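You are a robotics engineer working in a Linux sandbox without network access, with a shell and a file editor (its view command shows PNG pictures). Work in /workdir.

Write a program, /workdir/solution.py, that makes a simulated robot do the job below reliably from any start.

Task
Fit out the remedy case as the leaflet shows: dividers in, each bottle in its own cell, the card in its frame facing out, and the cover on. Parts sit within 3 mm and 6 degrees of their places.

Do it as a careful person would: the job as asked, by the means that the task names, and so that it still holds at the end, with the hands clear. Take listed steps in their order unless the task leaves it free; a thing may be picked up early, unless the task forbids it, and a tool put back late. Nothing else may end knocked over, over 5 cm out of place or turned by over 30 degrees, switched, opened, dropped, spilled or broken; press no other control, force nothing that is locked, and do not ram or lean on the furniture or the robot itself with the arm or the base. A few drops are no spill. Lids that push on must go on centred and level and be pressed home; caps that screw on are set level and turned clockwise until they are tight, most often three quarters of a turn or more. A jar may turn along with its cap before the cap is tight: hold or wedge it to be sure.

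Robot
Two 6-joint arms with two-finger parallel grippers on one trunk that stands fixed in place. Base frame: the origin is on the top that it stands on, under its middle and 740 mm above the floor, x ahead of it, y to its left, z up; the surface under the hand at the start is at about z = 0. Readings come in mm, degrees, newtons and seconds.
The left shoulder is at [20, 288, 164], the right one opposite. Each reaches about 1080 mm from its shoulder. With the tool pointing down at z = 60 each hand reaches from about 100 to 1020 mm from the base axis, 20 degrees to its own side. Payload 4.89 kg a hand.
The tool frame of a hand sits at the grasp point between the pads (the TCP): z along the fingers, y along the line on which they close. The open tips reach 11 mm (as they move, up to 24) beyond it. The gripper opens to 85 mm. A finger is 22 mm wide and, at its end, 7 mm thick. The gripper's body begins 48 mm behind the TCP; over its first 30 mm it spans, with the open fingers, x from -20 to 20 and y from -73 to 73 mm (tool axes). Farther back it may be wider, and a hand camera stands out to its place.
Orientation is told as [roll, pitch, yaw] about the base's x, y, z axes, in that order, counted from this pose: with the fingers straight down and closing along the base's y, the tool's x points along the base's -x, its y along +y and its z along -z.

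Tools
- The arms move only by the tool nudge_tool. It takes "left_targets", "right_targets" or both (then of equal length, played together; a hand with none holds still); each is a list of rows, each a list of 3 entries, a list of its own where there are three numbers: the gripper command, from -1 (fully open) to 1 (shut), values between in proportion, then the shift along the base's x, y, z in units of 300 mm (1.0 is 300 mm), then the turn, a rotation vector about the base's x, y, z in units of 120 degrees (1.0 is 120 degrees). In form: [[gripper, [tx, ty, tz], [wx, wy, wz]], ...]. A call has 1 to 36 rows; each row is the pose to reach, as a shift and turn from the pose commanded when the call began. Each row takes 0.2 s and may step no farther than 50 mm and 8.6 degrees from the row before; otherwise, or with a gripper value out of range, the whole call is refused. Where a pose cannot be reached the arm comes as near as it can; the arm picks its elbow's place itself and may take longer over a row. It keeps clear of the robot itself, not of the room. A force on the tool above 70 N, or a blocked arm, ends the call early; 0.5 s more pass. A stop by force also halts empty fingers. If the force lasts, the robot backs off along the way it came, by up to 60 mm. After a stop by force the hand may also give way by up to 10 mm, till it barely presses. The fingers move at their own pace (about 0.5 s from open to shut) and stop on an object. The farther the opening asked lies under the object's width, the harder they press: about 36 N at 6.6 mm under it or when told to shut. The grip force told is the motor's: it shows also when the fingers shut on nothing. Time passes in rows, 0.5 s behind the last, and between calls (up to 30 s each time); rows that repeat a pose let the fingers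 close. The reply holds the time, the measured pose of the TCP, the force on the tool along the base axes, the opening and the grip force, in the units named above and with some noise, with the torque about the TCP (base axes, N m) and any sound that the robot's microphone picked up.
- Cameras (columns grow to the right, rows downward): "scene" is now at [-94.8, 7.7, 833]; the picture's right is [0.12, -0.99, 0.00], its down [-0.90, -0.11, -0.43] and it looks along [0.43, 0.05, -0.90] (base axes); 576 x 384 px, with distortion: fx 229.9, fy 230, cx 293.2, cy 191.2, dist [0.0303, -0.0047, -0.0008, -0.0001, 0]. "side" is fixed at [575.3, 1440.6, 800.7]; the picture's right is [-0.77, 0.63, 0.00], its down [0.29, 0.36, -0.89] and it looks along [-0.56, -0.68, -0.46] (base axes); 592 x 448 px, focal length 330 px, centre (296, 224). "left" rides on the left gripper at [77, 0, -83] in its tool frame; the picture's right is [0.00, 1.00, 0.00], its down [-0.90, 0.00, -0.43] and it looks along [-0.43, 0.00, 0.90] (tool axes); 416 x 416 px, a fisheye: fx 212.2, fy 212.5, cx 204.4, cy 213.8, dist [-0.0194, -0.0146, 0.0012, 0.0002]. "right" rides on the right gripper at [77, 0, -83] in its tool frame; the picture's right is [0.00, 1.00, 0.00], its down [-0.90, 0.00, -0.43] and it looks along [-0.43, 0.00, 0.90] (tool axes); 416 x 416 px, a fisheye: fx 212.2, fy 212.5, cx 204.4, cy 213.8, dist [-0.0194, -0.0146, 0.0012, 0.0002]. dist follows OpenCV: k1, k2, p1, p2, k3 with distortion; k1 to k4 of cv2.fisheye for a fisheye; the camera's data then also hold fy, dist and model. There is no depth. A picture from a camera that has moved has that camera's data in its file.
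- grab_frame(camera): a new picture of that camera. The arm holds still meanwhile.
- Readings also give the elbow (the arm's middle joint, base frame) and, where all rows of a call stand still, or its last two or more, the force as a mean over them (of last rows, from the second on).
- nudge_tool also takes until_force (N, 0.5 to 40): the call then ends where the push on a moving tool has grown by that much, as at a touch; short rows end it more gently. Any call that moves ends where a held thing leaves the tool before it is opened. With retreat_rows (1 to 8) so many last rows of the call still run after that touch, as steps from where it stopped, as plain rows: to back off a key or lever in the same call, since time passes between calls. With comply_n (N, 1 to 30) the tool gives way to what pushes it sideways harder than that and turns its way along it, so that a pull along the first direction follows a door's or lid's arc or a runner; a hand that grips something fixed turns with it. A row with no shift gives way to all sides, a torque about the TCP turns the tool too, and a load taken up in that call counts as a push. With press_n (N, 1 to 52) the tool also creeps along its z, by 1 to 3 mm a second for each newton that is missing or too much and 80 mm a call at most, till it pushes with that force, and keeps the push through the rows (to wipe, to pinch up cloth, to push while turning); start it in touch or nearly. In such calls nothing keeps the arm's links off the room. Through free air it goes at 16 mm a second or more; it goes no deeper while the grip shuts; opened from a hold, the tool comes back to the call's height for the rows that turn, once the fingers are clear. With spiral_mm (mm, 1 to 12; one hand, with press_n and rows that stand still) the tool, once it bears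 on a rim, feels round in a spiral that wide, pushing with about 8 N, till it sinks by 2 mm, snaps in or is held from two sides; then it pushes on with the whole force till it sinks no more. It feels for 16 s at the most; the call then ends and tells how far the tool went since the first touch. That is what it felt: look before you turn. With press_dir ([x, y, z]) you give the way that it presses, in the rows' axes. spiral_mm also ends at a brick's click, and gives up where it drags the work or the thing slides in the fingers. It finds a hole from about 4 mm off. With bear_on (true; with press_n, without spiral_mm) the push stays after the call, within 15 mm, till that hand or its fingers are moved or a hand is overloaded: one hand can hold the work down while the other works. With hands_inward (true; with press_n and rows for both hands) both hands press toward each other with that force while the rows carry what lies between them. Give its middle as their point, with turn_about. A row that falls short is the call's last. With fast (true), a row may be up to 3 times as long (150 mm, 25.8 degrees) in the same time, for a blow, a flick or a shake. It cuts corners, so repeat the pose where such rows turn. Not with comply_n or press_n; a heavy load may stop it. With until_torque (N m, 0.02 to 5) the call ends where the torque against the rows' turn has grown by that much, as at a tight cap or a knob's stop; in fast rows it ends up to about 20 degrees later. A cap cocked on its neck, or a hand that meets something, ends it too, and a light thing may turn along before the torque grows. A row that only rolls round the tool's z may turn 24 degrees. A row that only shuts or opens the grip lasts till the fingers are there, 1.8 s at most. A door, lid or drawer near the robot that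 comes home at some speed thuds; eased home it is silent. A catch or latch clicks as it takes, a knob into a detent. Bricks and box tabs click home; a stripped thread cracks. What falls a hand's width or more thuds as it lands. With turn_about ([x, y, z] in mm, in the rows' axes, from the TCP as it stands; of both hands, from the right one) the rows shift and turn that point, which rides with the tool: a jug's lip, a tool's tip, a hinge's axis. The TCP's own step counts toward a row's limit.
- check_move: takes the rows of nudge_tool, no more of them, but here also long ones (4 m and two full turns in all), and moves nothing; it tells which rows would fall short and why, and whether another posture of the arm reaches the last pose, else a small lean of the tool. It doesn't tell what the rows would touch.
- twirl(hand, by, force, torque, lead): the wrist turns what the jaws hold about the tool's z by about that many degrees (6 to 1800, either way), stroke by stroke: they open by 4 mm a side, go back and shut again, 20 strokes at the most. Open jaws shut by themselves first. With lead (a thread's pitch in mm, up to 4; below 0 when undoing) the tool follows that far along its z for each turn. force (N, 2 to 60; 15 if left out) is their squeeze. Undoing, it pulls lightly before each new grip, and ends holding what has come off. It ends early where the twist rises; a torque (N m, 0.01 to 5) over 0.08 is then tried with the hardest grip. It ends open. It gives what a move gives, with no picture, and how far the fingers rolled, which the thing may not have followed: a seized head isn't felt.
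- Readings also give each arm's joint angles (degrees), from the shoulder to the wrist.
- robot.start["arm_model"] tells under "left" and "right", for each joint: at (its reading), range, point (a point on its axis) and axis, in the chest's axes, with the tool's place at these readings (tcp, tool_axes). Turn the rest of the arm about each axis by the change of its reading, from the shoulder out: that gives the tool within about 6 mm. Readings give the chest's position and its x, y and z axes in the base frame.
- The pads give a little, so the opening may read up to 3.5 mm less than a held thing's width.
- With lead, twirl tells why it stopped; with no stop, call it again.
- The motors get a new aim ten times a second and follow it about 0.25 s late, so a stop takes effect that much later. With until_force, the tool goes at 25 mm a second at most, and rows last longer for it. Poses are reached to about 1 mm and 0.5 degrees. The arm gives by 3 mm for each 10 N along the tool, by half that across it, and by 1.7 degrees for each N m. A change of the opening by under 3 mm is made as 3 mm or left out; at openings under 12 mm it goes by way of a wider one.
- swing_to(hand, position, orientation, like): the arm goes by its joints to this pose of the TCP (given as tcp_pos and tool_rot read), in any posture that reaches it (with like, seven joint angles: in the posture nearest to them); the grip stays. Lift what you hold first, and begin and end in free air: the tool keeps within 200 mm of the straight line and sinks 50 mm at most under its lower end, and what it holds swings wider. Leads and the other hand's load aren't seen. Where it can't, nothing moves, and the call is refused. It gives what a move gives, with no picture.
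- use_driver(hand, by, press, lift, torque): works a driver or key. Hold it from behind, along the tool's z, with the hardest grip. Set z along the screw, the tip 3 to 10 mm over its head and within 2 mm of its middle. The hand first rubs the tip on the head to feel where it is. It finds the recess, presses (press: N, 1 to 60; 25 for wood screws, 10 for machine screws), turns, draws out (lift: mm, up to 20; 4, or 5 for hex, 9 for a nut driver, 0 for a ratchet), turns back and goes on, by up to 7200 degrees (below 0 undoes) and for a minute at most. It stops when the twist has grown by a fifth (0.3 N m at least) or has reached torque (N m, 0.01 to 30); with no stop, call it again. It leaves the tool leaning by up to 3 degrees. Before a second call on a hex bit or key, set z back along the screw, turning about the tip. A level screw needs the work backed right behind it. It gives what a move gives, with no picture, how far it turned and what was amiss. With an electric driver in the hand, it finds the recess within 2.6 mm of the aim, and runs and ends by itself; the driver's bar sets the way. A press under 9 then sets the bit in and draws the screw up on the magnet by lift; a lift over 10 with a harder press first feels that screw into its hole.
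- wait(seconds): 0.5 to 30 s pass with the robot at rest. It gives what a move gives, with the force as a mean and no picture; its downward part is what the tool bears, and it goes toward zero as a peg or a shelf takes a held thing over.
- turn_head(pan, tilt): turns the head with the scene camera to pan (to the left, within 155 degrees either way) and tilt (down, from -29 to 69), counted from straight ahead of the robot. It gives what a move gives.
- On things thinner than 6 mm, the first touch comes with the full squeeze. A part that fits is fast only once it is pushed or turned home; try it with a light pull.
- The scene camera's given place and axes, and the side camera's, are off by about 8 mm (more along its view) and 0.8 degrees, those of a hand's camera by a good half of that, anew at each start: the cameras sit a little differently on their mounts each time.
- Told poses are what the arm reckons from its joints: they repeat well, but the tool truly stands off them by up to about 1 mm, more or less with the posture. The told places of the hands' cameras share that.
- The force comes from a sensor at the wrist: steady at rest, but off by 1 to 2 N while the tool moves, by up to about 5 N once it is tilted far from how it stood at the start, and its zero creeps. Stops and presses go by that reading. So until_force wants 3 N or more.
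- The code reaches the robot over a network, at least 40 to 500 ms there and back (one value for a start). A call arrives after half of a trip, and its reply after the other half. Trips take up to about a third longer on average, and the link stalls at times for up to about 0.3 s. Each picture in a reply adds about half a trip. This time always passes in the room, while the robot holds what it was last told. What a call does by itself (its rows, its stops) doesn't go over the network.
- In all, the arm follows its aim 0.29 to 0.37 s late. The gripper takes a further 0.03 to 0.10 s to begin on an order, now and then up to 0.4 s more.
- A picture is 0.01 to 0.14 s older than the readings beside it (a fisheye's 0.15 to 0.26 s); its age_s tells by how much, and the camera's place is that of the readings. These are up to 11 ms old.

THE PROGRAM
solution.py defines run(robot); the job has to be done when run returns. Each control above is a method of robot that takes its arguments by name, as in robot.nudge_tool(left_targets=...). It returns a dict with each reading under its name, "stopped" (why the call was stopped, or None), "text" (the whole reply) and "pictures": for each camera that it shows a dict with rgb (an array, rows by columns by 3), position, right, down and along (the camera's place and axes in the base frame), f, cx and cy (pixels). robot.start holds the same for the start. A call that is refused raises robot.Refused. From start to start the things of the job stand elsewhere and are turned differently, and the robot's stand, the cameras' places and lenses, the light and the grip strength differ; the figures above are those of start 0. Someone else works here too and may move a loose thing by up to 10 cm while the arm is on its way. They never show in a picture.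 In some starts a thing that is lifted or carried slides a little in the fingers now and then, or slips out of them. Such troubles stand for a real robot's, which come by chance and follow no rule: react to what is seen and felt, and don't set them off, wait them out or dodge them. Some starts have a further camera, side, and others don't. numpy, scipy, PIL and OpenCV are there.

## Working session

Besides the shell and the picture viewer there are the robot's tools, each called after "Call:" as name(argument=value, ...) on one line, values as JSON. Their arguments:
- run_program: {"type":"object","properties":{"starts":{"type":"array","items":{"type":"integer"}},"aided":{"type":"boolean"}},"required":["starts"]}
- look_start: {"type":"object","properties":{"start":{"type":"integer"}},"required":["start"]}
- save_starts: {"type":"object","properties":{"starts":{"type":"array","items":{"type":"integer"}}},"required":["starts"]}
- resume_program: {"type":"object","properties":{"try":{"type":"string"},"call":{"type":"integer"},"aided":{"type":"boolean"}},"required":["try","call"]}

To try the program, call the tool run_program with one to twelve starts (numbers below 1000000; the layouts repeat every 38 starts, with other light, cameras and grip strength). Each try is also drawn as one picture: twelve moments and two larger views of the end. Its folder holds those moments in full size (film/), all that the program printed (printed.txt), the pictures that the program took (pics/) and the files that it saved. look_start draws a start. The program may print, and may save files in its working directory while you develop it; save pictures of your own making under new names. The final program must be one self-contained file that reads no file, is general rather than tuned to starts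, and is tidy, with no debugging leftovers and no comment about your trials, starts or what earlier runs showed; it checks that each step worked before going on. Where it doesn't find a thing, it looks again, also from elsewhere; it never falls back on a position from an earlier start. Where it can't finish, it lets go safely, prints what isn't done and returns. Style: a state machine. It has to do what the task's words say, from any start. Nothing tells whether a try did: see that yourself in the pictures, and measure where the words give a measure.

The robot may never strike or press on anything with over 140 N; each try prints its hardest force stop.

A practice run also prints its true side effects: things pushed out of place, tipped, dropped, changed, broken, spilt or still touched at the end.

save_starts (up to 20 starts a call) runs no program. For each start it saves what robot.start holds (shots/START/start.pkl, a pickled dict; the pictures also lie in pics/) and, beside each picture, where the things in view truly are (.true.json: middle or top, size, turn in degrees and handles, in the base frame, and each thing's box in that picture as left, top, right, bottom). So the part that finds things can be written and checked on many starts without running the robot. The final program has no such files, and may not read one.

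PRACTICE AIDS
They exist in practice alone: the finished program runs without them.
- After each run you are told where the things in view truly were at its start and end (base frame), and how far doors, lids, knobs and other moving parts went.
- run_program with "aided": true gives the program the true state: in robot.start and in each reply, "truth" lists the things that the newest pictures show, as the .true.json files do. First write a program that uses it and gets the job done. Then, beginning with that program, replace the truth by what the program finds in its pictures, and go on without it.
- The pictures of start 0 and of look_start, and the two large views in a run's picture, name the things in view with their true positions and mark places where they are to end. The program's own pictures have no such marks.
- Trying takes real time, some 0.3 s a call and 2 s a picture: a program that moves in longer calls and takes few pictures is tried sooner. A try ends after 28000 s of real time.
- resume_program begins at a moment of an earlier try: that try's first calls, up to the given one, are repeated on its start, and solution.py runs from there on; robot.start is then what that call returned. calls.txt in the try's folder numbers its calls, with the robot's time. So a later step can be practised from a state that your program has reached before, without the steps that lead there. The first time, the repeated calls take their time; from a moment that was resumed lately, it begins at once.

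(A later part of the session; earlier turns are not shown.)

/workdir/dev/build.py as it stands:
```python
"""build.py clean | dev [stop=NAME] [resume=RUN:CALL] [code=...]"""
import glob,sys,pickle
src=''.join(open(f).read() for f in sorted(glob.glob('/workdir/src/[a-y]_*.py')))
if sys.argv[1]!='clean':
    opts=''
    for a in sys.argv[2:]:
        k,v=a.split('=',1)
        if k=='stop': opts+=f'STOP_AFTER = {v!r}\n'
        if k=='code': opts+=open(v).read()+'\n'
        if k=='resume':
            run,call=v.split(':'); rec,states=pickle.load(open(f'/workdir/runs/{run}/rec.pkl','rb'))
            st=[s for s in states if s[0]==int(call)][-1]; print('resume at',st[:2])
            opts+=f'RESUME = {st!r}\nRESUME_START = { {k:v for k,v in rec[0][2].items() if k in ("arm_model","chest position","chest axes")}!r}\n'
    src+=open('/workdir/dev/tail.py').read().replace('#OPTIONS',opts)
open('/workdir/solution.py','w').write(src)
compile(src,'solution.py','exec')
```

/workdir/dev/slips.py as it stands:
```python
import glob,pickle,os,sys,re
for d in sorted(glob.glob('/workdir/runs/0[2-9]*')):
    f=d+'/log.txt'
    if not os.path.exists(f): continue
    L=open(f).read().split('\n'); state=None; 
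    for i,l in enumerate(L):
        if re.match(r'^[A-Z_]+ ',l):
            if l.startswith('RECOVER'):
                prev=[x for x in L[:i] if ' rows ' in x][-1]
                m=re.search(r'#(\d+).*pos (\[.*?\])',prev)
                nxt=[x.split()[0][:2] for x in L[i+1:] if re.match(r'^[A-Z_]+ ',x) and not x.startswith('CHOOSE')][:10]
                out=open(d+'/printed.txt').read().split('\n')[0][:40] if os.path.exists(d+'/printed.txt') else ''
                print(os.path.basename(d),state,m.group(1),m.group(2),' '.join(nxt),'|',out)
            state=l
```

```bash
cd /workdir; sed -i "s/prev=\[x for x in L\[:i\] if ' rows ' in x\]\[-1\]/prev=(['#0 pos [0]']+[x for x in L[:i] if ' rows ' in x])[-1]/" dev/slips.py; timeout 500 python3 dev/slips.py; ls runs | grep -c '^0[2-9]'; ls runs | cut -c1-3 | uniq -c | tail -22 | tr '\n' ' '
```

```text
020_start17 CARRY cover 452 [483.3, 150.0, 146.6] SE AP AP GR CA IN RE CH FI | The case is fitted out.
020_start32 CARRY blue pill bottle 335 [169.6, -19.5, 117.9] SE AP GR CA IN RE CH AP GR CA | The case is fitted out.
021_start3 CARRY blue pill bottle 345 [450.9, -43.9, 208.4] SE SE AP SE SE SE AP SE SE FI | Not done: blue pill bottle, green pill b
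021_start34 CARRY short divider 1 107 [261.4, 298.2, 83.4] SE SE SE SE SE SE SE FI | Not done: short divider 1, short divider
021_start36 CARRY green pill bottle 441 [312.0, -429.9, 208.4] SE AP GR CA IN RE CH AP GR CA | The case is fitted out.
022_start3 None 0 [0] SE AP GR SE AP GR CA IN RE CH | solution.py:1029: UserWarning: Gimbal lo
023_start14 CARRY red dropper bottle 210 [408.1, -93.5, 224.9] SE AP GR CA IN RE CH AP GR CA | The case is fitted out.
023_start14 CARRY green dropper bottle 310 [362.9, -156.4, 214.8] SE AP GR CA IN RE CH AP GR CA | The case is fitted out.
023_start14 CARRY yellow spray bottle 393 [408.7, -232.8, 227.4] SE AP GR CA IN RE CH AP GR CA | The case is fitted out.
023_start14 CARRY green pill bottle 510 [527.0, -116.8, 218.3] SE AP GR SE AP GR CA IN RE CH | The case is fitted out.
023_start14 CARRY card 633 [192.1, 364.1, 186.8] SE AP GR CA IN RE CH AP GR CA | The case is fitted out.
023_start2 CARRY red dropper bottle 190 [120.5, -243.0, 224.5] SE AP GR CA IN RE CH AP GR CA | Not done: green pill bottle, yellow pill
023_start2 CARRY green dropper bottle 285 [477.1, -195.8, 214.5] SE AP GR CA IN RE CH AP GR CA | Not done: green pill bottle, yellow pill
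023_start2 CARRY yellow spray bottle 364 [296.0, -123.0, 226.4] SE AP GR CA IN RE CH AP GR CA | Not done: green pill bottle, yellow pill
023_start2 CARRY green pill bottle 480 [164.6, 203.7, 218.7] SE AP SE AP SE AP SE AP SE AP | Not done: green pill bottle, yellow pill
023_start21 CARRY red dropper bottle 192 [185.9, -117.9, 224.5] SE AP GR CA IN RE CH AP GR CA | Not done: green pill bottle, yellow pill
023_start21 CARRY green dropper bottle 289 [279.8, -134.5, 214.8] SE AP GR CA IN RE CH AP GR CA | Not done: green pill bottle, yellow pill
023_start21 CARRY yellow spray bottle 368 [452.7, 220.9, 226.2] SE AP GR CA IN RE CH AP GR CA | Not done: green pill bottle, yellow pill
023_start21 CARRY green pill bottle 481 [249.1, 183.8, 218.5] SE AP SE AP SE AP SE AP SE AP | Not done: green pill bottle, yellow pill
023_start31 CARRY red dropper bottle 187 [325.3, -167.9, 224.6] SE AP GR CA IN RE CH AP GR CA | The case is fitted out.
023_start31 CARRY green dropper bottle 292 [380.2, -241.8, 214.8] SE AP GR CA IN RE CH AP GR CA | The case is fitted out.
023_start31 CARRY yellow spray bottle 373 [56.6, -137.2, 226.9] SE AP GR CA IN RE CH AP GR CA | The case is fitted out.
023_start31 CARRY green pill bottle 479 [164.6, -168.6, 218.4] SE AP GR CA IN RE CH AP GR CA | The case is fitted out.
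023_start31 CARRY card 583 [158.1, 309.3, 185.3] SE AP GR CA IN RE CH AP AP GR | The case is fitted out.
023_start33 CARRY red dropper bottle 187 [151.7, 25.4, 225.0] SE AP GR CA IN RE CH AP GR CA | The case is fitted out.
023_start33 CARRY green dropper bottle 281 [132.5, -158.2, 214.3] SE AP GR CA IN RE CH AP GR CA | The case is fitted out.
023_start33 CARRY yellow spray bottle 352 [475.5, -178.1, 227.1] SE AP GR CA IN RE CH AP GR CA | The case is fitted out.
023_start33 CARRY green pill bottle 465 [241.5, -251.5, 217.9] SE AP GR SE AP GR CA IN RE CH | The case is fitted out.
023_start33 CARRY card 585 [121.0, 214.0, 184.5] SE AP GR CA IN RE CH AP GR CA | The case is fitted out.
023_start33 CARRY cover 661 [483.6, -1.8, 181.0] SE AP GR CA IN RE CH FI | The case is fitted out.
023_start34 CARRY red dropper bottle 187 [413.5, -154.8, 224.7] SE AP GR CA IN RE CH AP GR CA | The case is fitted out.
023_start34 CARRY green dropper bottle 287 [371.7, -355.1, 214.7] SE AP GR CA IN RE CH AP GR CA | The case is fitted out.
023_start34 CARRY yellow spray bottle 366 [487.1, -289.1, 226.7] SE AP GR CA IN RE CH AP GR CA | The case is fitted out.
023_start34 CARRY green pill bottle 479 [342.6, -242.6, 218.4] SE AP GR SE AP GR CA IN RE CH | The case is fitted out.
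023_start34 CARRY card 601 [158.8, 263.1, 184.7] SE AP GR CA IN RE CH AP GR CA | The case is fitted out.
023_start5 CARRY red dropper bottle 187 [486.6, -152.0, 224.7] SE AP GR CA IN RE CH AP GR CA | The case is fitted out.
023_start5 CARRY green dropper bottle 281 [239.0, -110.7, 214.3] SE AP GR CA IN RE CH AP GR CA | The case is fitted out.
023_start5 CARRY yellow spray bottle 360 [429.0, -140.9, 227.1] SE AP GR CA IN RE CH AP GR CA | The case is fitted out.
023_start5 CARRY green pill bottle 473 [318.0, -193.8, 218.7] SE AP GR SE AP GR CA IN RE CH | The case is fitted out.
023_start5 CARRY card 603 [340.7, 310.8, 185.2] SE AP GR CA IN RE CH AP GR CA | The case is fitted out.
023_start5 CARRY cover 680 [498.6, 51.5, 166.6] SE AP GR CA RE SE AP GR CA IN | The case is fitted out.
023_start5 CARRY cover 720 [498.2, 50.6, 214.8] SE AP GR CA IN RE CH FI | The case is fitted out.
024_start1 CARRY long divider 1 60 [411.5, 412.3, 143.0] SE AP GR CA IN RE CH AP GR CA | calls 388 real 1042 cpu 71 tries 3333300
024_start1 CARRY long divider 2 128 [378.3, 420.9, 173.2] SE AP GR CA IN RE CH AP GR CA | calls 388 real 1042 cpu 71 tries 3333300
024_start1 CARRY short divider 1 196 [345.7, 429.7, 158.3] SE AP GR CA IN RE CH AP GR CA | calls 388 real 1042 cpu 71 tries 3333300
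024_start1 CARRY short divider 2 264 [312.5, 438.2, 188.4] SE AP GR CA IN RE CH AP GR CA | calls 388 real 1042 cpu 71 tries 3333300
024_start1 CARRY short divider 3 332 [279.4, 443.5, 212.2] SE AP GR CA IN RE CH | calls 388 real 1042 cpu 71 tries 3333300
024_start14 CARRY long divider 1 60 [354.6, 443.7, 143.7] SE AP GR CA IN RE CH AP GR CA | Not done: short divider 3, red dropper b
024_start14 CARRY long divider 2 128 [321.9, 430.1, 173.3] SE AP GR CA IN RE CH AP GR CA | Not done: short divider 3, red dropper b
024_start14 CARRY short divider 1 196 [293.0, 399.9, 158.3] SE AP GR CA IN RE CH AP GR CA | Not done: short divider 3, red dropper b
024_start14 CARRY short divider 2 269 [259.9, 387.8, 188.0] SE AP GR CA IN RE CH AP GR CA | Not done: short divider 3, red dropper b
024_start14 CARRY short divider 3 341 [224.3, 380.9, 210.8] SE AP AP SE AP SE AP SE AP SE | Not done: short divider 3, red dropper b
024_start22 CARRY long divider 1 60 [404.9, 316.1, 143.2] SE AP GR CA IN RE CH AP GR CA | calls 403 real 1147 cpu 77 tries 3333300
024_start22 CARRY long divider 2 126 [365.7, 312.9, 173.4] SE AP GR CA IN RE CH AP GR CA | calls 403 real 1147 cpu 77 tries 3333300
024_start22 CARRY short divider 1 198 [332.0, 324.0, 157.8] SE AP GR CA IN RE CH AP GR CA | calls 403 real 1147 cpu 77 tries 3333300
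024_start22 CARRY short divider 2 271 [296.7, 334.6, 187.9] SE AP GR CA IN RE CH AP GR CA | calls 403 real 1147 cpu 77 tries 3333300
024_start22 CARRY short divider 3 343 [263.0, 347.8, 212.4] SE AP GR CA IN RE CH | calls 403 real 1147 cpu 77 tries 3333300
024_start3 CARRY long divider 1 68 [391.8, 414.4, 143.6] SE AP GR CA IN RE CH AP GR CA | calls 442 real 1212 cpu 77 tries 3533300
024_start3 CARRY long divider 2 136 [356.1, 416.3, 173.1] SE AP GR CA RE SE AP GR CA IN | calls 442 real 1212 cpu 77 tries 3533300
024_start3 CARRY long divider 2 176 [355.5, 416.6, 105.4] SE AP GR CA IN RE CH AP GR CA | calls 442 real 1212 cpu 77 tries 3533300
024_start3 CARRY short divider 1 243 [320.3, 419.1, 158.6] SE AP GR CA IN RE CH AP GR CA | calls 442 real 1212 cpu 77 tries 3533300
024_start3 CARRY short divider 2 311 [284.3, 421.2, 187.8] SE AP GR CA IN RE CH AP GR CA | calls 442 real 1212 cpu 77 tries 3533300
024_start3 CARRY short divider 3 382 [247.8, 413.7, 156.3] SE AP GR CA IN RE CH | calls 442 real 1212 cpu 77 tries 3533300
024_start30 CARRY long divider 1 60 [406.6, 357.9, 142.9] SE AP GR CA IN RE CH AP GR CA | Not done: short divider 3, red dropper b
024_start30 CARRY long divider 2 128 [375.6, 376.9, 173.2] SE AP GR CA IN RE CH AP GR CA | Not done: short divider 3, red dropper b
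024_start30 CARRY short divider 1 196 [345.0, 397.1, 158.6] SE AP GR CA IN RE CH AP GR CA | Not done: short divider 3, red dropper b
024_start30 CARRY short divider 2 269 [308.3, 404.1, 188.2] SE AP GR CA IN RE CH AP GR CA | Not done: short divider 3, red dropper b
024_start30 CARRY short divider 3 342 [282.0, 430.6, 212.9] SE AP GR AP GR AP GR AP GR AP | Not done: short divider 3, red dropper b
024_start34 CARRY long divider 1 60 [327.8, 324.2, 143.7] SE AP GR CA IN RE CH AP GR CA | calls 405 real 1225 cpu 70 tries 3333300
024_start34 CARRY long divider 2 129 [293.7, 310.0, 173.3] SE AP GR CA IN RE CH AP GR CA | calls 405 real 1225 cpu 70 tries 3333300
024_start34 CARRY short divider 1 200 [259.7, 297.0, 158.4] SE AP GR CA IN RE CH AP GR CA | calls 405 real 1225 cpu 70 tries 3333300
024_start34 CARRY short divider 2 273 [224.2, 290.2, 186.0] SE AP GR CA IN RE CH AP GR CA | calls 405 real 1225 cpu 70 tries 3333300
024_start34 CARRY short divider 3 345 [190.9, 276.5, 210.6] SE AP GR CA IN RE CH | calls 405 real 1225 cpu 70 tries 3333300
024_start36 CARRY long divider 1 60 [212.2, 165.8, 143.9] SE AP GR CA IN RE CH AP GR CA | Not done: short divider 3, red dropper b
024_start36 CARRY long divider 2 129 [173.6, 179.8, 173.3] SE AP GR CA IN RE CH AP GR CA | Not done: short divider 3, red dropper b
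024_start36 CARRY short divider 1 200 [134.5, 182.6, 158.2] SE AP GR CA IN RE CH AP GR CA | Not done: short divider 3, red dropper b
024_start36 CARRY short divider 2 271 [98.1, 184.5, 188.5] SE AP GR CA IN RE CH AP GR CA | Not done: short divider 3, red dropper b
024_start36 CARRY short divider 3 342 [66.4, 181.8, 211.1] SE AP GR CA IN CA IN CA IN CA | Not done: short divider 3, red dropper b
024_start5 CARRY long divider 1 60 [512.9, 256.4, 143.1] SE AP GR CA IN RE CH AP GR CA | calls 395 real 1116 cpu 75 tries 3333300
024_start5 CARRY long divider 2 129 [473.0, 254.8, 172.9] SE AP GR CA IN RE CH AP GR CA | calls 395 real 1116 cpu 75 tries 3333300
024_start5 CARRY short divider 1 197 [439.2, 268.4, 158.0] SE AP GR CA IN RE CH AP GR CA | calls 395 real 1116 cpu 75 tries 3333300
024_start5 CARRY short divider 2 267 [404.3, 281.3, 173.9] SE AP GR CA IN RE CH AP GR CA | calls 395 real 1116 cpu 75 tries 3333300
024_start5 CARRY short divider 3 339 [371.5, 296.3, 212.3] SE AP GR CA IN RE CH | calls 395 real 1116 cpu 75 tries 3333300
025_start1 CARRY short divider 3 192 [284.9, 440.9, 207.2] SE AP GR CA IN RE CH AP GR CA | The case is fitted out.
025_start1 CARRY yellow dropper bottle 294 [80.0, 145.3, 224.3] SE AP GR SE AP GR SE AP GR CA | The case is fitted out.
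025_start1 CARRY red spray bottle 459 [95.1, -39.3, 227.5] SE AP GR CA IN RE CH AP GR CA | The case is fitted out.
025_start1 CARRY green pill bottle 559 [23.9, 226.9, 218.5] SE AP GR CA IN RE CH AP GR CA | The case is fitted out.
025_start16 CARRY short divider 3 160 [336.9, 301.4, 207.1] SE AP GR CA IN RE CH AP GR CA | Not done: yellow dropper bottle, blue dr
025_start16 CARRY yellow dropper bottle 254 [444.8, -115.9, 224.2] SE AP SE AP SE AP SE AP SE AP | Not done: yellow dropper bottle, blue dr
025_start2 CARRY short divider 3 160 [215.2, 343.6, 208.6] SE SE SE SE SE SE SE SE SE SE | Not done: short divider 3, red dropper b
025_start21 CARRY short divider 3 165 [225.3, 315.8, 207.3] SE AP GR CA IN RE CH AP GR CA | Not done: yellow dropper bottle, blue dr
025_start21 CARRY yellow dropper bottle 259 [370.3, -246.5, 224.7] SE AP SE AP SE AP SE AP SE AP | Not done: yellow dropper bottle, blue dr
025_start23 CARRY short divider 3 197 [228.5, 432.5, 208.2] SE AP GR CA IN RE CH AP GR CA | Not done: yellow dropper bottle, blue dr
025_start23 CARRY yellow dropper bottle 305 [443.2, -60.6, 224.6] SE AP SE AP SE AP SE AP SE AP | Not done: yellow dropper bottle, blue dr
025_start24 CARRY short divider 3 162 [373.8, 153.0, 207.7] SE AP AP GR CA IN RE CH AP GR | The case is fitted out.
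025_start24 CARRY yellow dropper bottle 272 [206.4, 131.5, 224.4] SE AP GR SE AP GR CA IN RE CH | The case is fitted out.
025_start24 CARRY red spray bottle 421 [110.2, -113.4, 227.0] SE AP GR SE AP GR CA IN RE CH | The case is fitted out.
025_start24 CARRY green pill bottle 533 [588.2, -315.6, 218.1] SE AP GR CA IN RE CH AP GR CA | The case is fitted out.
025_start3 CARRY short divider 3 171 [247.6, 412.7, 207.6] SE AP GR CA IN RE CH AP GR CA | The case is fitted out.
025_start3 CARRY yellow dropper bottle 266 [323.2, -242.1, 224.7] SE AP GR SE AP GR CA IN RE CH | The case is fitted out.
025_start3 CARRY green spray bottle 376 [125.2, 43.4, 158.4] SE AP GR CA IN RE CH AP GR CA | The case is fitted out.
025_start3 CARRY red spray bottle 456 [327.7, -145.5, 227.3] SE AP GR SE AP GR SE AP GR CA | The case is fitted out.
025_start3 CARRY red spray bottle 530 [321.2, -197.5, 143.8] SE AP GR CA IN RE CH AP GR CA | The case is fitted out.
025_start3 CARRY green pill bottle 629 [323.6, -39.7, 218.9] SE AP GR SE AP GR SE AP GR CA | The case is fitted out.
025_start30 CARRY short divider 3 167 [280.8, 431.6, 207.3] SE AP GR CA RE SE AP GR CA IN | Not done: yellow dropper bottle, blue dr
025_start30 CARRY short divider 3 210 [280.3, 431.3, 142.2] SE AP GR CA IN RE CH AP GR CA | Not done: yellow dropper bottle, blue dr
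025_start30 CARRY yellow dropper bottle 299 [314.2, 32.2, 224.6] SE AP SE AP SE AP SE AP SE AP | Not done: yellow dropper bottle, blue dr
025_start36 CARRY long divider 2 82 [174.4, 168.9, 115.7] SE AP GR CA IN RE CH AP GR CA | Not done: yellow dropper bottle, blue dr
025_start36 CARRY short divider 3 207 [63.9, 182.9, 206.2] SE AP GR CA IN RE CH AP GR CA | Not done: yellow dropper bottle, blue dr
025_start36 CARRY yellow dropper bottle 314 [224.1, -264.8, 226.1] SE AP SE AP SE AP SE AP SE AP | Not done: yellow dropper bottle, blue dr
026_start16 CARRY yellow dropper bottle 204 [444.0, -116.8, 224.3] SE AP SE AP GR CA IN RE CH AP | The case is fitted out.
026_start16 CARRY red spray bottle 343 [323.6, -240.2, 226.5] SE AP GR SE AP AP GR SE AP GR | The case is fitted out.
026_start16 CARRY green pill bottle 479 [379.1, -328.9, 218.0] SE AP GR CA IN RE CH AP GR CA | The case is fitted out.
026_start2 CARRY yellow dropper bottle 264 [332.2, 4.7, 224.4] SE AP SE AP GR CA IN RE CH AP | Not done: yellow dropper bottle, yellow 
026_start2 CARRY red spray bottle 405 [226.2, -21.5, 226.2] SE AP GR SE AP GR SE AP GR CA | Not done: yellow dropper bottle, yellow 
026_start2 CARRY green pill bottle 538 [164.8, 203.4, 218.1] SE AP GR SE AP AP GR SE AP GR | Not done: yellow dropper bottle, yellow 
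026_start2 CARRY yellow pill bottle 653 [275.8, 133.9, 208.7] SE SE AP AP GR AP GR AP GR AP | Not done: yellow dropper bottle, yellow 
026_start20 CARRY yellow dropper bottle 217 [500.0, -242.0, 224.8] SE AP GR SE AP GR CA IN RE CH | The case is fitted out.
026_start20 CARRY red spray bottle 366 [198.3, -30.2, 226.6] SE AP GR SE AP GR SE AP GR CA | The case is fitted out.
026_start20 CARRY green pill bottle 496 [224.6, -219.8, 218.4] SE AP GR SE AP GR SE AP GR CA | The case is fitted out.
026_start21 CARRY yellow dropper bottle 209 [369.6, -246.4, 224.3] SE AP SE AP GR CA IN RE CH AP | Not done: yellow dropper bottle, green p
026_start21 CARRY red spray bottle 351 [124.6, -127.6, 227.0] SE AP GR SE AP GR CA IN RE CH | Not done: yellow dropper bottle, green p
026_start21 CARRY green pill bottle 465 [248.8, 184.4, 218.4] SE AP GR SE AP AP GR AP AP AP | Not done: yellow dropper bottle, green p
026_start23 CARRY yellow dropper bottle 223 [443.1, -61.1, 224.4] SE AP SE AP GR CA IN RE CH AP | Not done: card, cover
026_start23 CARRY green dropper bottle 313 [513.0, -16.0, 152.0] SE AP GR CA IN RE CH AP GR CA | Not done: card, cover
026_start23 CARRY red spray bottle 411 [373.3, -90.8, 227.3] SE AP SE AP GR CA IN RE CH AP | Not done: card, cover
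026_start23 CARRY green pill bottle 521 [162.6, 184.4, 218.9] SE AP GR SE AP GR CA IN RE CH | Not done: card, cover
026_start24 CARRY yellow dropper bottle 220 [205.4, 131.7, 225.0] SE AP GR SE AP GR CA IN RE CH | The case is fitted out.
026_start24 CARRY red spray bottle 369 [110.3, -113.1, 226.4] SE AP GR SE AP GR CA IN RE CH | The case is fitted out.
026_start24 CARRY green pill bottle 481 [588.1, -315.2, 218.1] SE AP GR CA IN RE CH AP GR CA | The case is fitted out.
026_start30 CARRY yellow dropper bottle 206 [313.7, 32.4, 224.8] SE AP GR CA IN RE CH AP GR CA | The case is fitted out.
026_start30 CARRY red spray bottle 336 [270.5, -229.1, 227.3] SE AP GR SE AP GR SE AP GR CA | The case is fitted out.
026_start30 CARRY green pill bottle 466 [345.9, -123.3, 218.9] SE AP SE AP GR CA IN RE CH AP | The case is fitted out.
026_start36 CARRY long divider 1 57 [211.7, 166.3, 167.8] SE AP GR CA IN RE CH AP GR CA | Not done: yellow dropper bottle, red spr
026_start36 CARRY yellow dropper bottle 263 [224.5, -265.0, 226.6] SE AP SE AP GR CA IN RE CH AP | Not done: yellow dropper bottle, red spr
026_start36 CARRY red spray bottle 430 [286.3, -219.3, 226.9] SE AP SE AP GR CA IN RE CH AP | Not done: yellow dropper bottle, red spr
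026_start36 CARRY green pill bottle 537 [287.3, -469.8, 218.1] SE AP GR CA IN RE CH AP GR CA | Not done: yellow dropper bottle, red spr
029_start20 CARRY long divider 2 90 [363.0, 394.2, 122.3] SE AP GR CA IN RE CH AP GR CA | The case is fitted out.
029_start3 CARRY short divider 2 140 [283.4, 421.2, 108.1] SE AP GR CA RE SE AP GR CA RE | The case is fitted out.
029_start3 CARRY short divider 2 182 [282.8, 416.8, 104.2] SE AP GR CA RE SE AP GR CA IN | The case is fitted out.
029_start3 CARRY short divider 2 224 [282.0, 418.0, 101.1] SE AP GR CA IN RE CH AP GR CA | The case is fitted out.
029_start3 CARRY red dropper bottle 319 [390.7, 42.9, 178.6] SE AP GR CA IN RE CH AP GR CA | The case is fitted out.
030_start48 CARRY blue spray bottle 343 [524.8, -131.6, 157.7] SE AP GR CA IN RE CH AP GR CA | The case is fitted out.
030_start55 INSERT long divider 1 74 [305.0, 137.2, 65.6] SE AP SE AP SE AP SE AP SE AP | Not done: long divider 1, long divider 2
030_start58 CARRY red dropper bottle 205 [462.8, -78.3, 155.5] SE AP GR CA IN RE CH AP GR CA | The case is fitted out.
031_start50 CARRY blue pill bottle 322 [126.0, 108.7, 136.0] SE AP GR CA IN RE CH AP GR CA | The case is fitted out.
031_start50 CARRY green pill bottle 378 [452.0, -167.4, 167.4] SE AP GR SE AP GR SE AP GR CA | The case is fitted out.
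032_start39 CARRY yellow dropper bottle 206 [322.0, 221.6, 245.7] SE AP GR AP GR AP GR AP GR AP | Not done: yellow dropper bottle, blue dr
032_start40 CARRY yellow dropper bottle 223 [326.1, 157.3, 245.0] SE AP SE AP GR AP GR AP GR AP | Not done: yellow dropper bottle, blue dr
032_start41 CARRY long divider 2 90 [355.8, 417.8, 153.1] SE AP GR CA IN RE CH AP GR CA | Not done: yellow dropper bottle, green s
032_start41 CARRY yellow dropper bottle 262 [231.1, 124.0, 245.6] SE AP SE AP GR CA IN RE CH AP | Not done: yellow dropper bottle, green s
032_start41 CARRY green spray bottle 374 [235.9, 220.9, 247.0] SE AP SE AP SE AP SE AP SE AP | Not done: yellow dropper bottle, green s
032_start43 CARRY long divider 1 57 [511.9, 255.0, 111.5] SE AP GR CA IN RE CH AP GR CA | Not done: yellow dropper bottle, blue dr
032_start43 CARRY yellow dropper bottle 253 [191.2, 83.7, 244.9] SE AP GR AP GR AP GR AP GR AP | Not done: yellow dropper bottle, blue dr
032_start52 CARRY yellow dropper bottle 211 [239.3, 249.9, 244.7] SE AP GR SE AP GR SE AP GR CA | Not done: green spray bottle, blue pill 
032_start52 CARRY green spray bottle 345 [165.3, 231.8, 246.1] SE AP SE AP GR CA IN RE CH AP | Not done: green spray bottle, blue pill 
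032_start52 CARRY blue spray bottle 457 [292.4, 200.6, 246.0] SE AP SE AP SE AP AP GR SE AP | Not done: green spray bottle, blue pill 
032_start54 CARRY yellow dropper bottle 206 [202.5, 24.1, 245.0] CH SE AP GR SE AP SE AP SE AP | Not done: yellow dropper bottle, card, c
032_start54 CARRY green spray bottle 487 [265.3, 10.2, 246.9] SE AP SE AP GR CA IN RE CH AP | Not done: yellow dropper bottle, card, c
032_start54 CARRY blue spray bottle 598 [139.0, 120.1, 247.1] SE AP GR SE AP GR SE AP GR CA | Not done: yellow dropper bottle, card, c
032_start54 CARRY green pill bottle 713 [236.7, 132.0, 238.8] SE AP GR SE AP GR SE AP GR CA | Not done: yellow dropper bottle, card, c
033_start39 CARRY yellow dropper bottle 211 [324.5, 205.9, 244.6] SE AP SE AP GR CA IN RE CH AP | Not done: yellow dropper bottle, yellow 
033_start39 CARRY green spray bottle 324 [240.6, 243.5, 246.7] SE AP GR SE AP GR SE AP GR CA | Not done: yellow dropper bottle, yellow 
033_start40 CARRY short divider 1 112 [280.3, 360.0, 112.1] SE AP GR CA IN RE CH AP GR CA | calls 583 real 1506 cpu 194 tries 113114
033_start40 CARRY red dropper bottle 302 [125.5, -241.3, 158.0] SE AP GR CA IN RE CH AP GR CA | calls 583 real 1506 cpu 194 tries 113114
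033_start40 CARRY yellow dropper bottle 377 [362.6, 200.4, 244.2] SE AP GR SE AP GR SE AP GR SE | calls 583 real 1506 cpu 194 tries 113114
033_start40 CARRY green spray bottle 545 [315.7, 222.6, 246.9] CH AP GR CA IN RE CH AP GR CA | calls 583 real 1506 cpu 194 tries 113114
033_start41 CARRY yellow dropper bottle 217 [237.5, 180.9, 245.1] SE AP GR SE AP GR SE AP GR CA | calls 429 real 1201 cpu 127 tries 111111
033_start41 CARRY green spray bottle 351 [280.2, 201.7, 247.1] SE AP SE AP GR CA IN RE CH | calls 429 real 1201 cpu 127 tries 111111
033_start43 CARRY yellow dropper bottle 208 [185.4, 36.8, 245.6] SE AP GR CA IN RE CH AP GR CA | calls 387 real 1151 cpu 135 tries 111111
033_start43 CARRY green spray bottle 306 [209.7, 18.3, 247.7] SE AP GR SE AP GR CA IN RE CH | calls 387 real 1151 cpu 135 tries 111111
033_start52 CARRY yellow dropper bottle 211 [178.5, 241.6, 244.2] SE AP SE AP GR CA IN SE SE AP | Not done: yellow dropper bottle, blue dr
033_start54 CARRY yellow dropper bottle 206 [206.2, 47.4, 244.5] SE AP GR SE AP GR CA IN RE CH | calls 398 real 1045 cpu 123 tries 111111
033_start54 CARRY green spray bottle 322 [225.6, 30.6, 247.4] SE AP SE AP GR CA IN RE CH | calls 398 real 1045 cpu 123 tries 111111
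034_start69 CARRY green pill bottle 338 [165.0, -167.8, 153.7] SE AP GR CA IN RE CH AP GR CA | The case is fitted out.
034_start71 CARRY red pill bottle 371 [502.5, -350.6, 161.5] SE AP GR CA IN RE CH IN AP GR | The case is fitted out.
034_start75 CARRY cover 518 [490.1, -44.0, 207.5] SE AP GR CA IN SE SE AP GR CA | The case is fitted out.
035_start79 CARRY green pill bottle 346 [323.6, -40.1, 193.2] SE AP GR SE AP GR CA IN RE CH | The case is fitted out.
035_start79 CARRY cover 615 [454.0, 181.2, 179.1] SE AP GR CA IN RE CH FI | The case is fitted out.
035_start80 CARRY short divider 3 157 [246.7, 252.0, 128.5] SE AP GR CA IN RE CH AP GR CA | The case is fitted out.
035_start81 CARRY card 411 [337.9, 309.2, 118.5] SE AP GR CA IN RE CH AP GR CA | The case is fitted out.
036_start88 CARRY long divider 1 57 [432.6, 368.8, 119.8] SE AP GR CA IN CA IN RE CH AP | The case is fitted out.
036_start89 CARRY green pill bottle 363 [203.4, -87.0, 168.0] SE AP GR SE RE SE AP GR SE AP | The case is fitted out.
036_start89 SET_ASIDE green pill bottle 402 [160.6, -13.0, 112.0] SE AP GR SE AP GR SE AP GR CA | The case is fitted out.
036_start90 CARRY red pill bottle 371 [349.4, -52.7, 157.0] SE AP GR CA IN RE CH IN AP GR | The case is fitted out.
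037_start95 CARRY long divider 2 114 [257.6, 95.2, 119.8] CH AP GR CA IN RE CH AP GR CA | calls 263 real 649 cpu 23 tries 13212000
038_start100 CARRY green spray bottle 274 [163.3, -49.6, 155.1] SE AP GR CA IN RE CH AP GR CA | The case is fitted out.
038_start100 CARRY red spray bottle 347 [110.0, -113.8, 154.9] SE AP GR CA IN RE CH AP GR CA | The case is fitted out.
038_start100 CARRY blue pill bottle 420 [83.1, -195.3, 144.3] SE AP GR CA IN RE CH AP GR CA | The case is fitted out.
038_start103 CARRY yellow spray bottle 289 [60.5, -82.2, 169.0] SE AP GR CA IN RE CH AP GR CA | The case is fitted out.
038_start104 CARRY short divider 1 115 [321.0, 295.1, 135.6] SE AP GR CA IN RE CH AP GR CA | Not done: blue pill bottle, green pill b
038_start104 CARRY blue pill bottle 390 [269.0, 110.8, 208.5] CH SE AP SE AP SE AP SE AP SE | Not done: blue pill bottle, green pill b
038_start107 CARRY long divider 2 86 [299.0, 357.1, 136.0] SE AP SE AP GR AP SE AP GR AP | Not done: long divider 2, short divider 
154
      1 017       1 018      10 019      12 020      12 021       1 022       8 023       8 024      10 025       8 026       1 027       1 028       8 029      12 030      12 031       6 032       6 033      12 034      12 035      12 036       1 037      12 038 
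```

```bash
cd /workdir; python3 dev/build.py clean; cp solution.py /tmp/solution_A.py; rm -rf /tmp/src_A; cp -r src /tmp/src_A; grep -c . solution.py; grep -n "truth\|open(" solution.py
```

```text
1550
```

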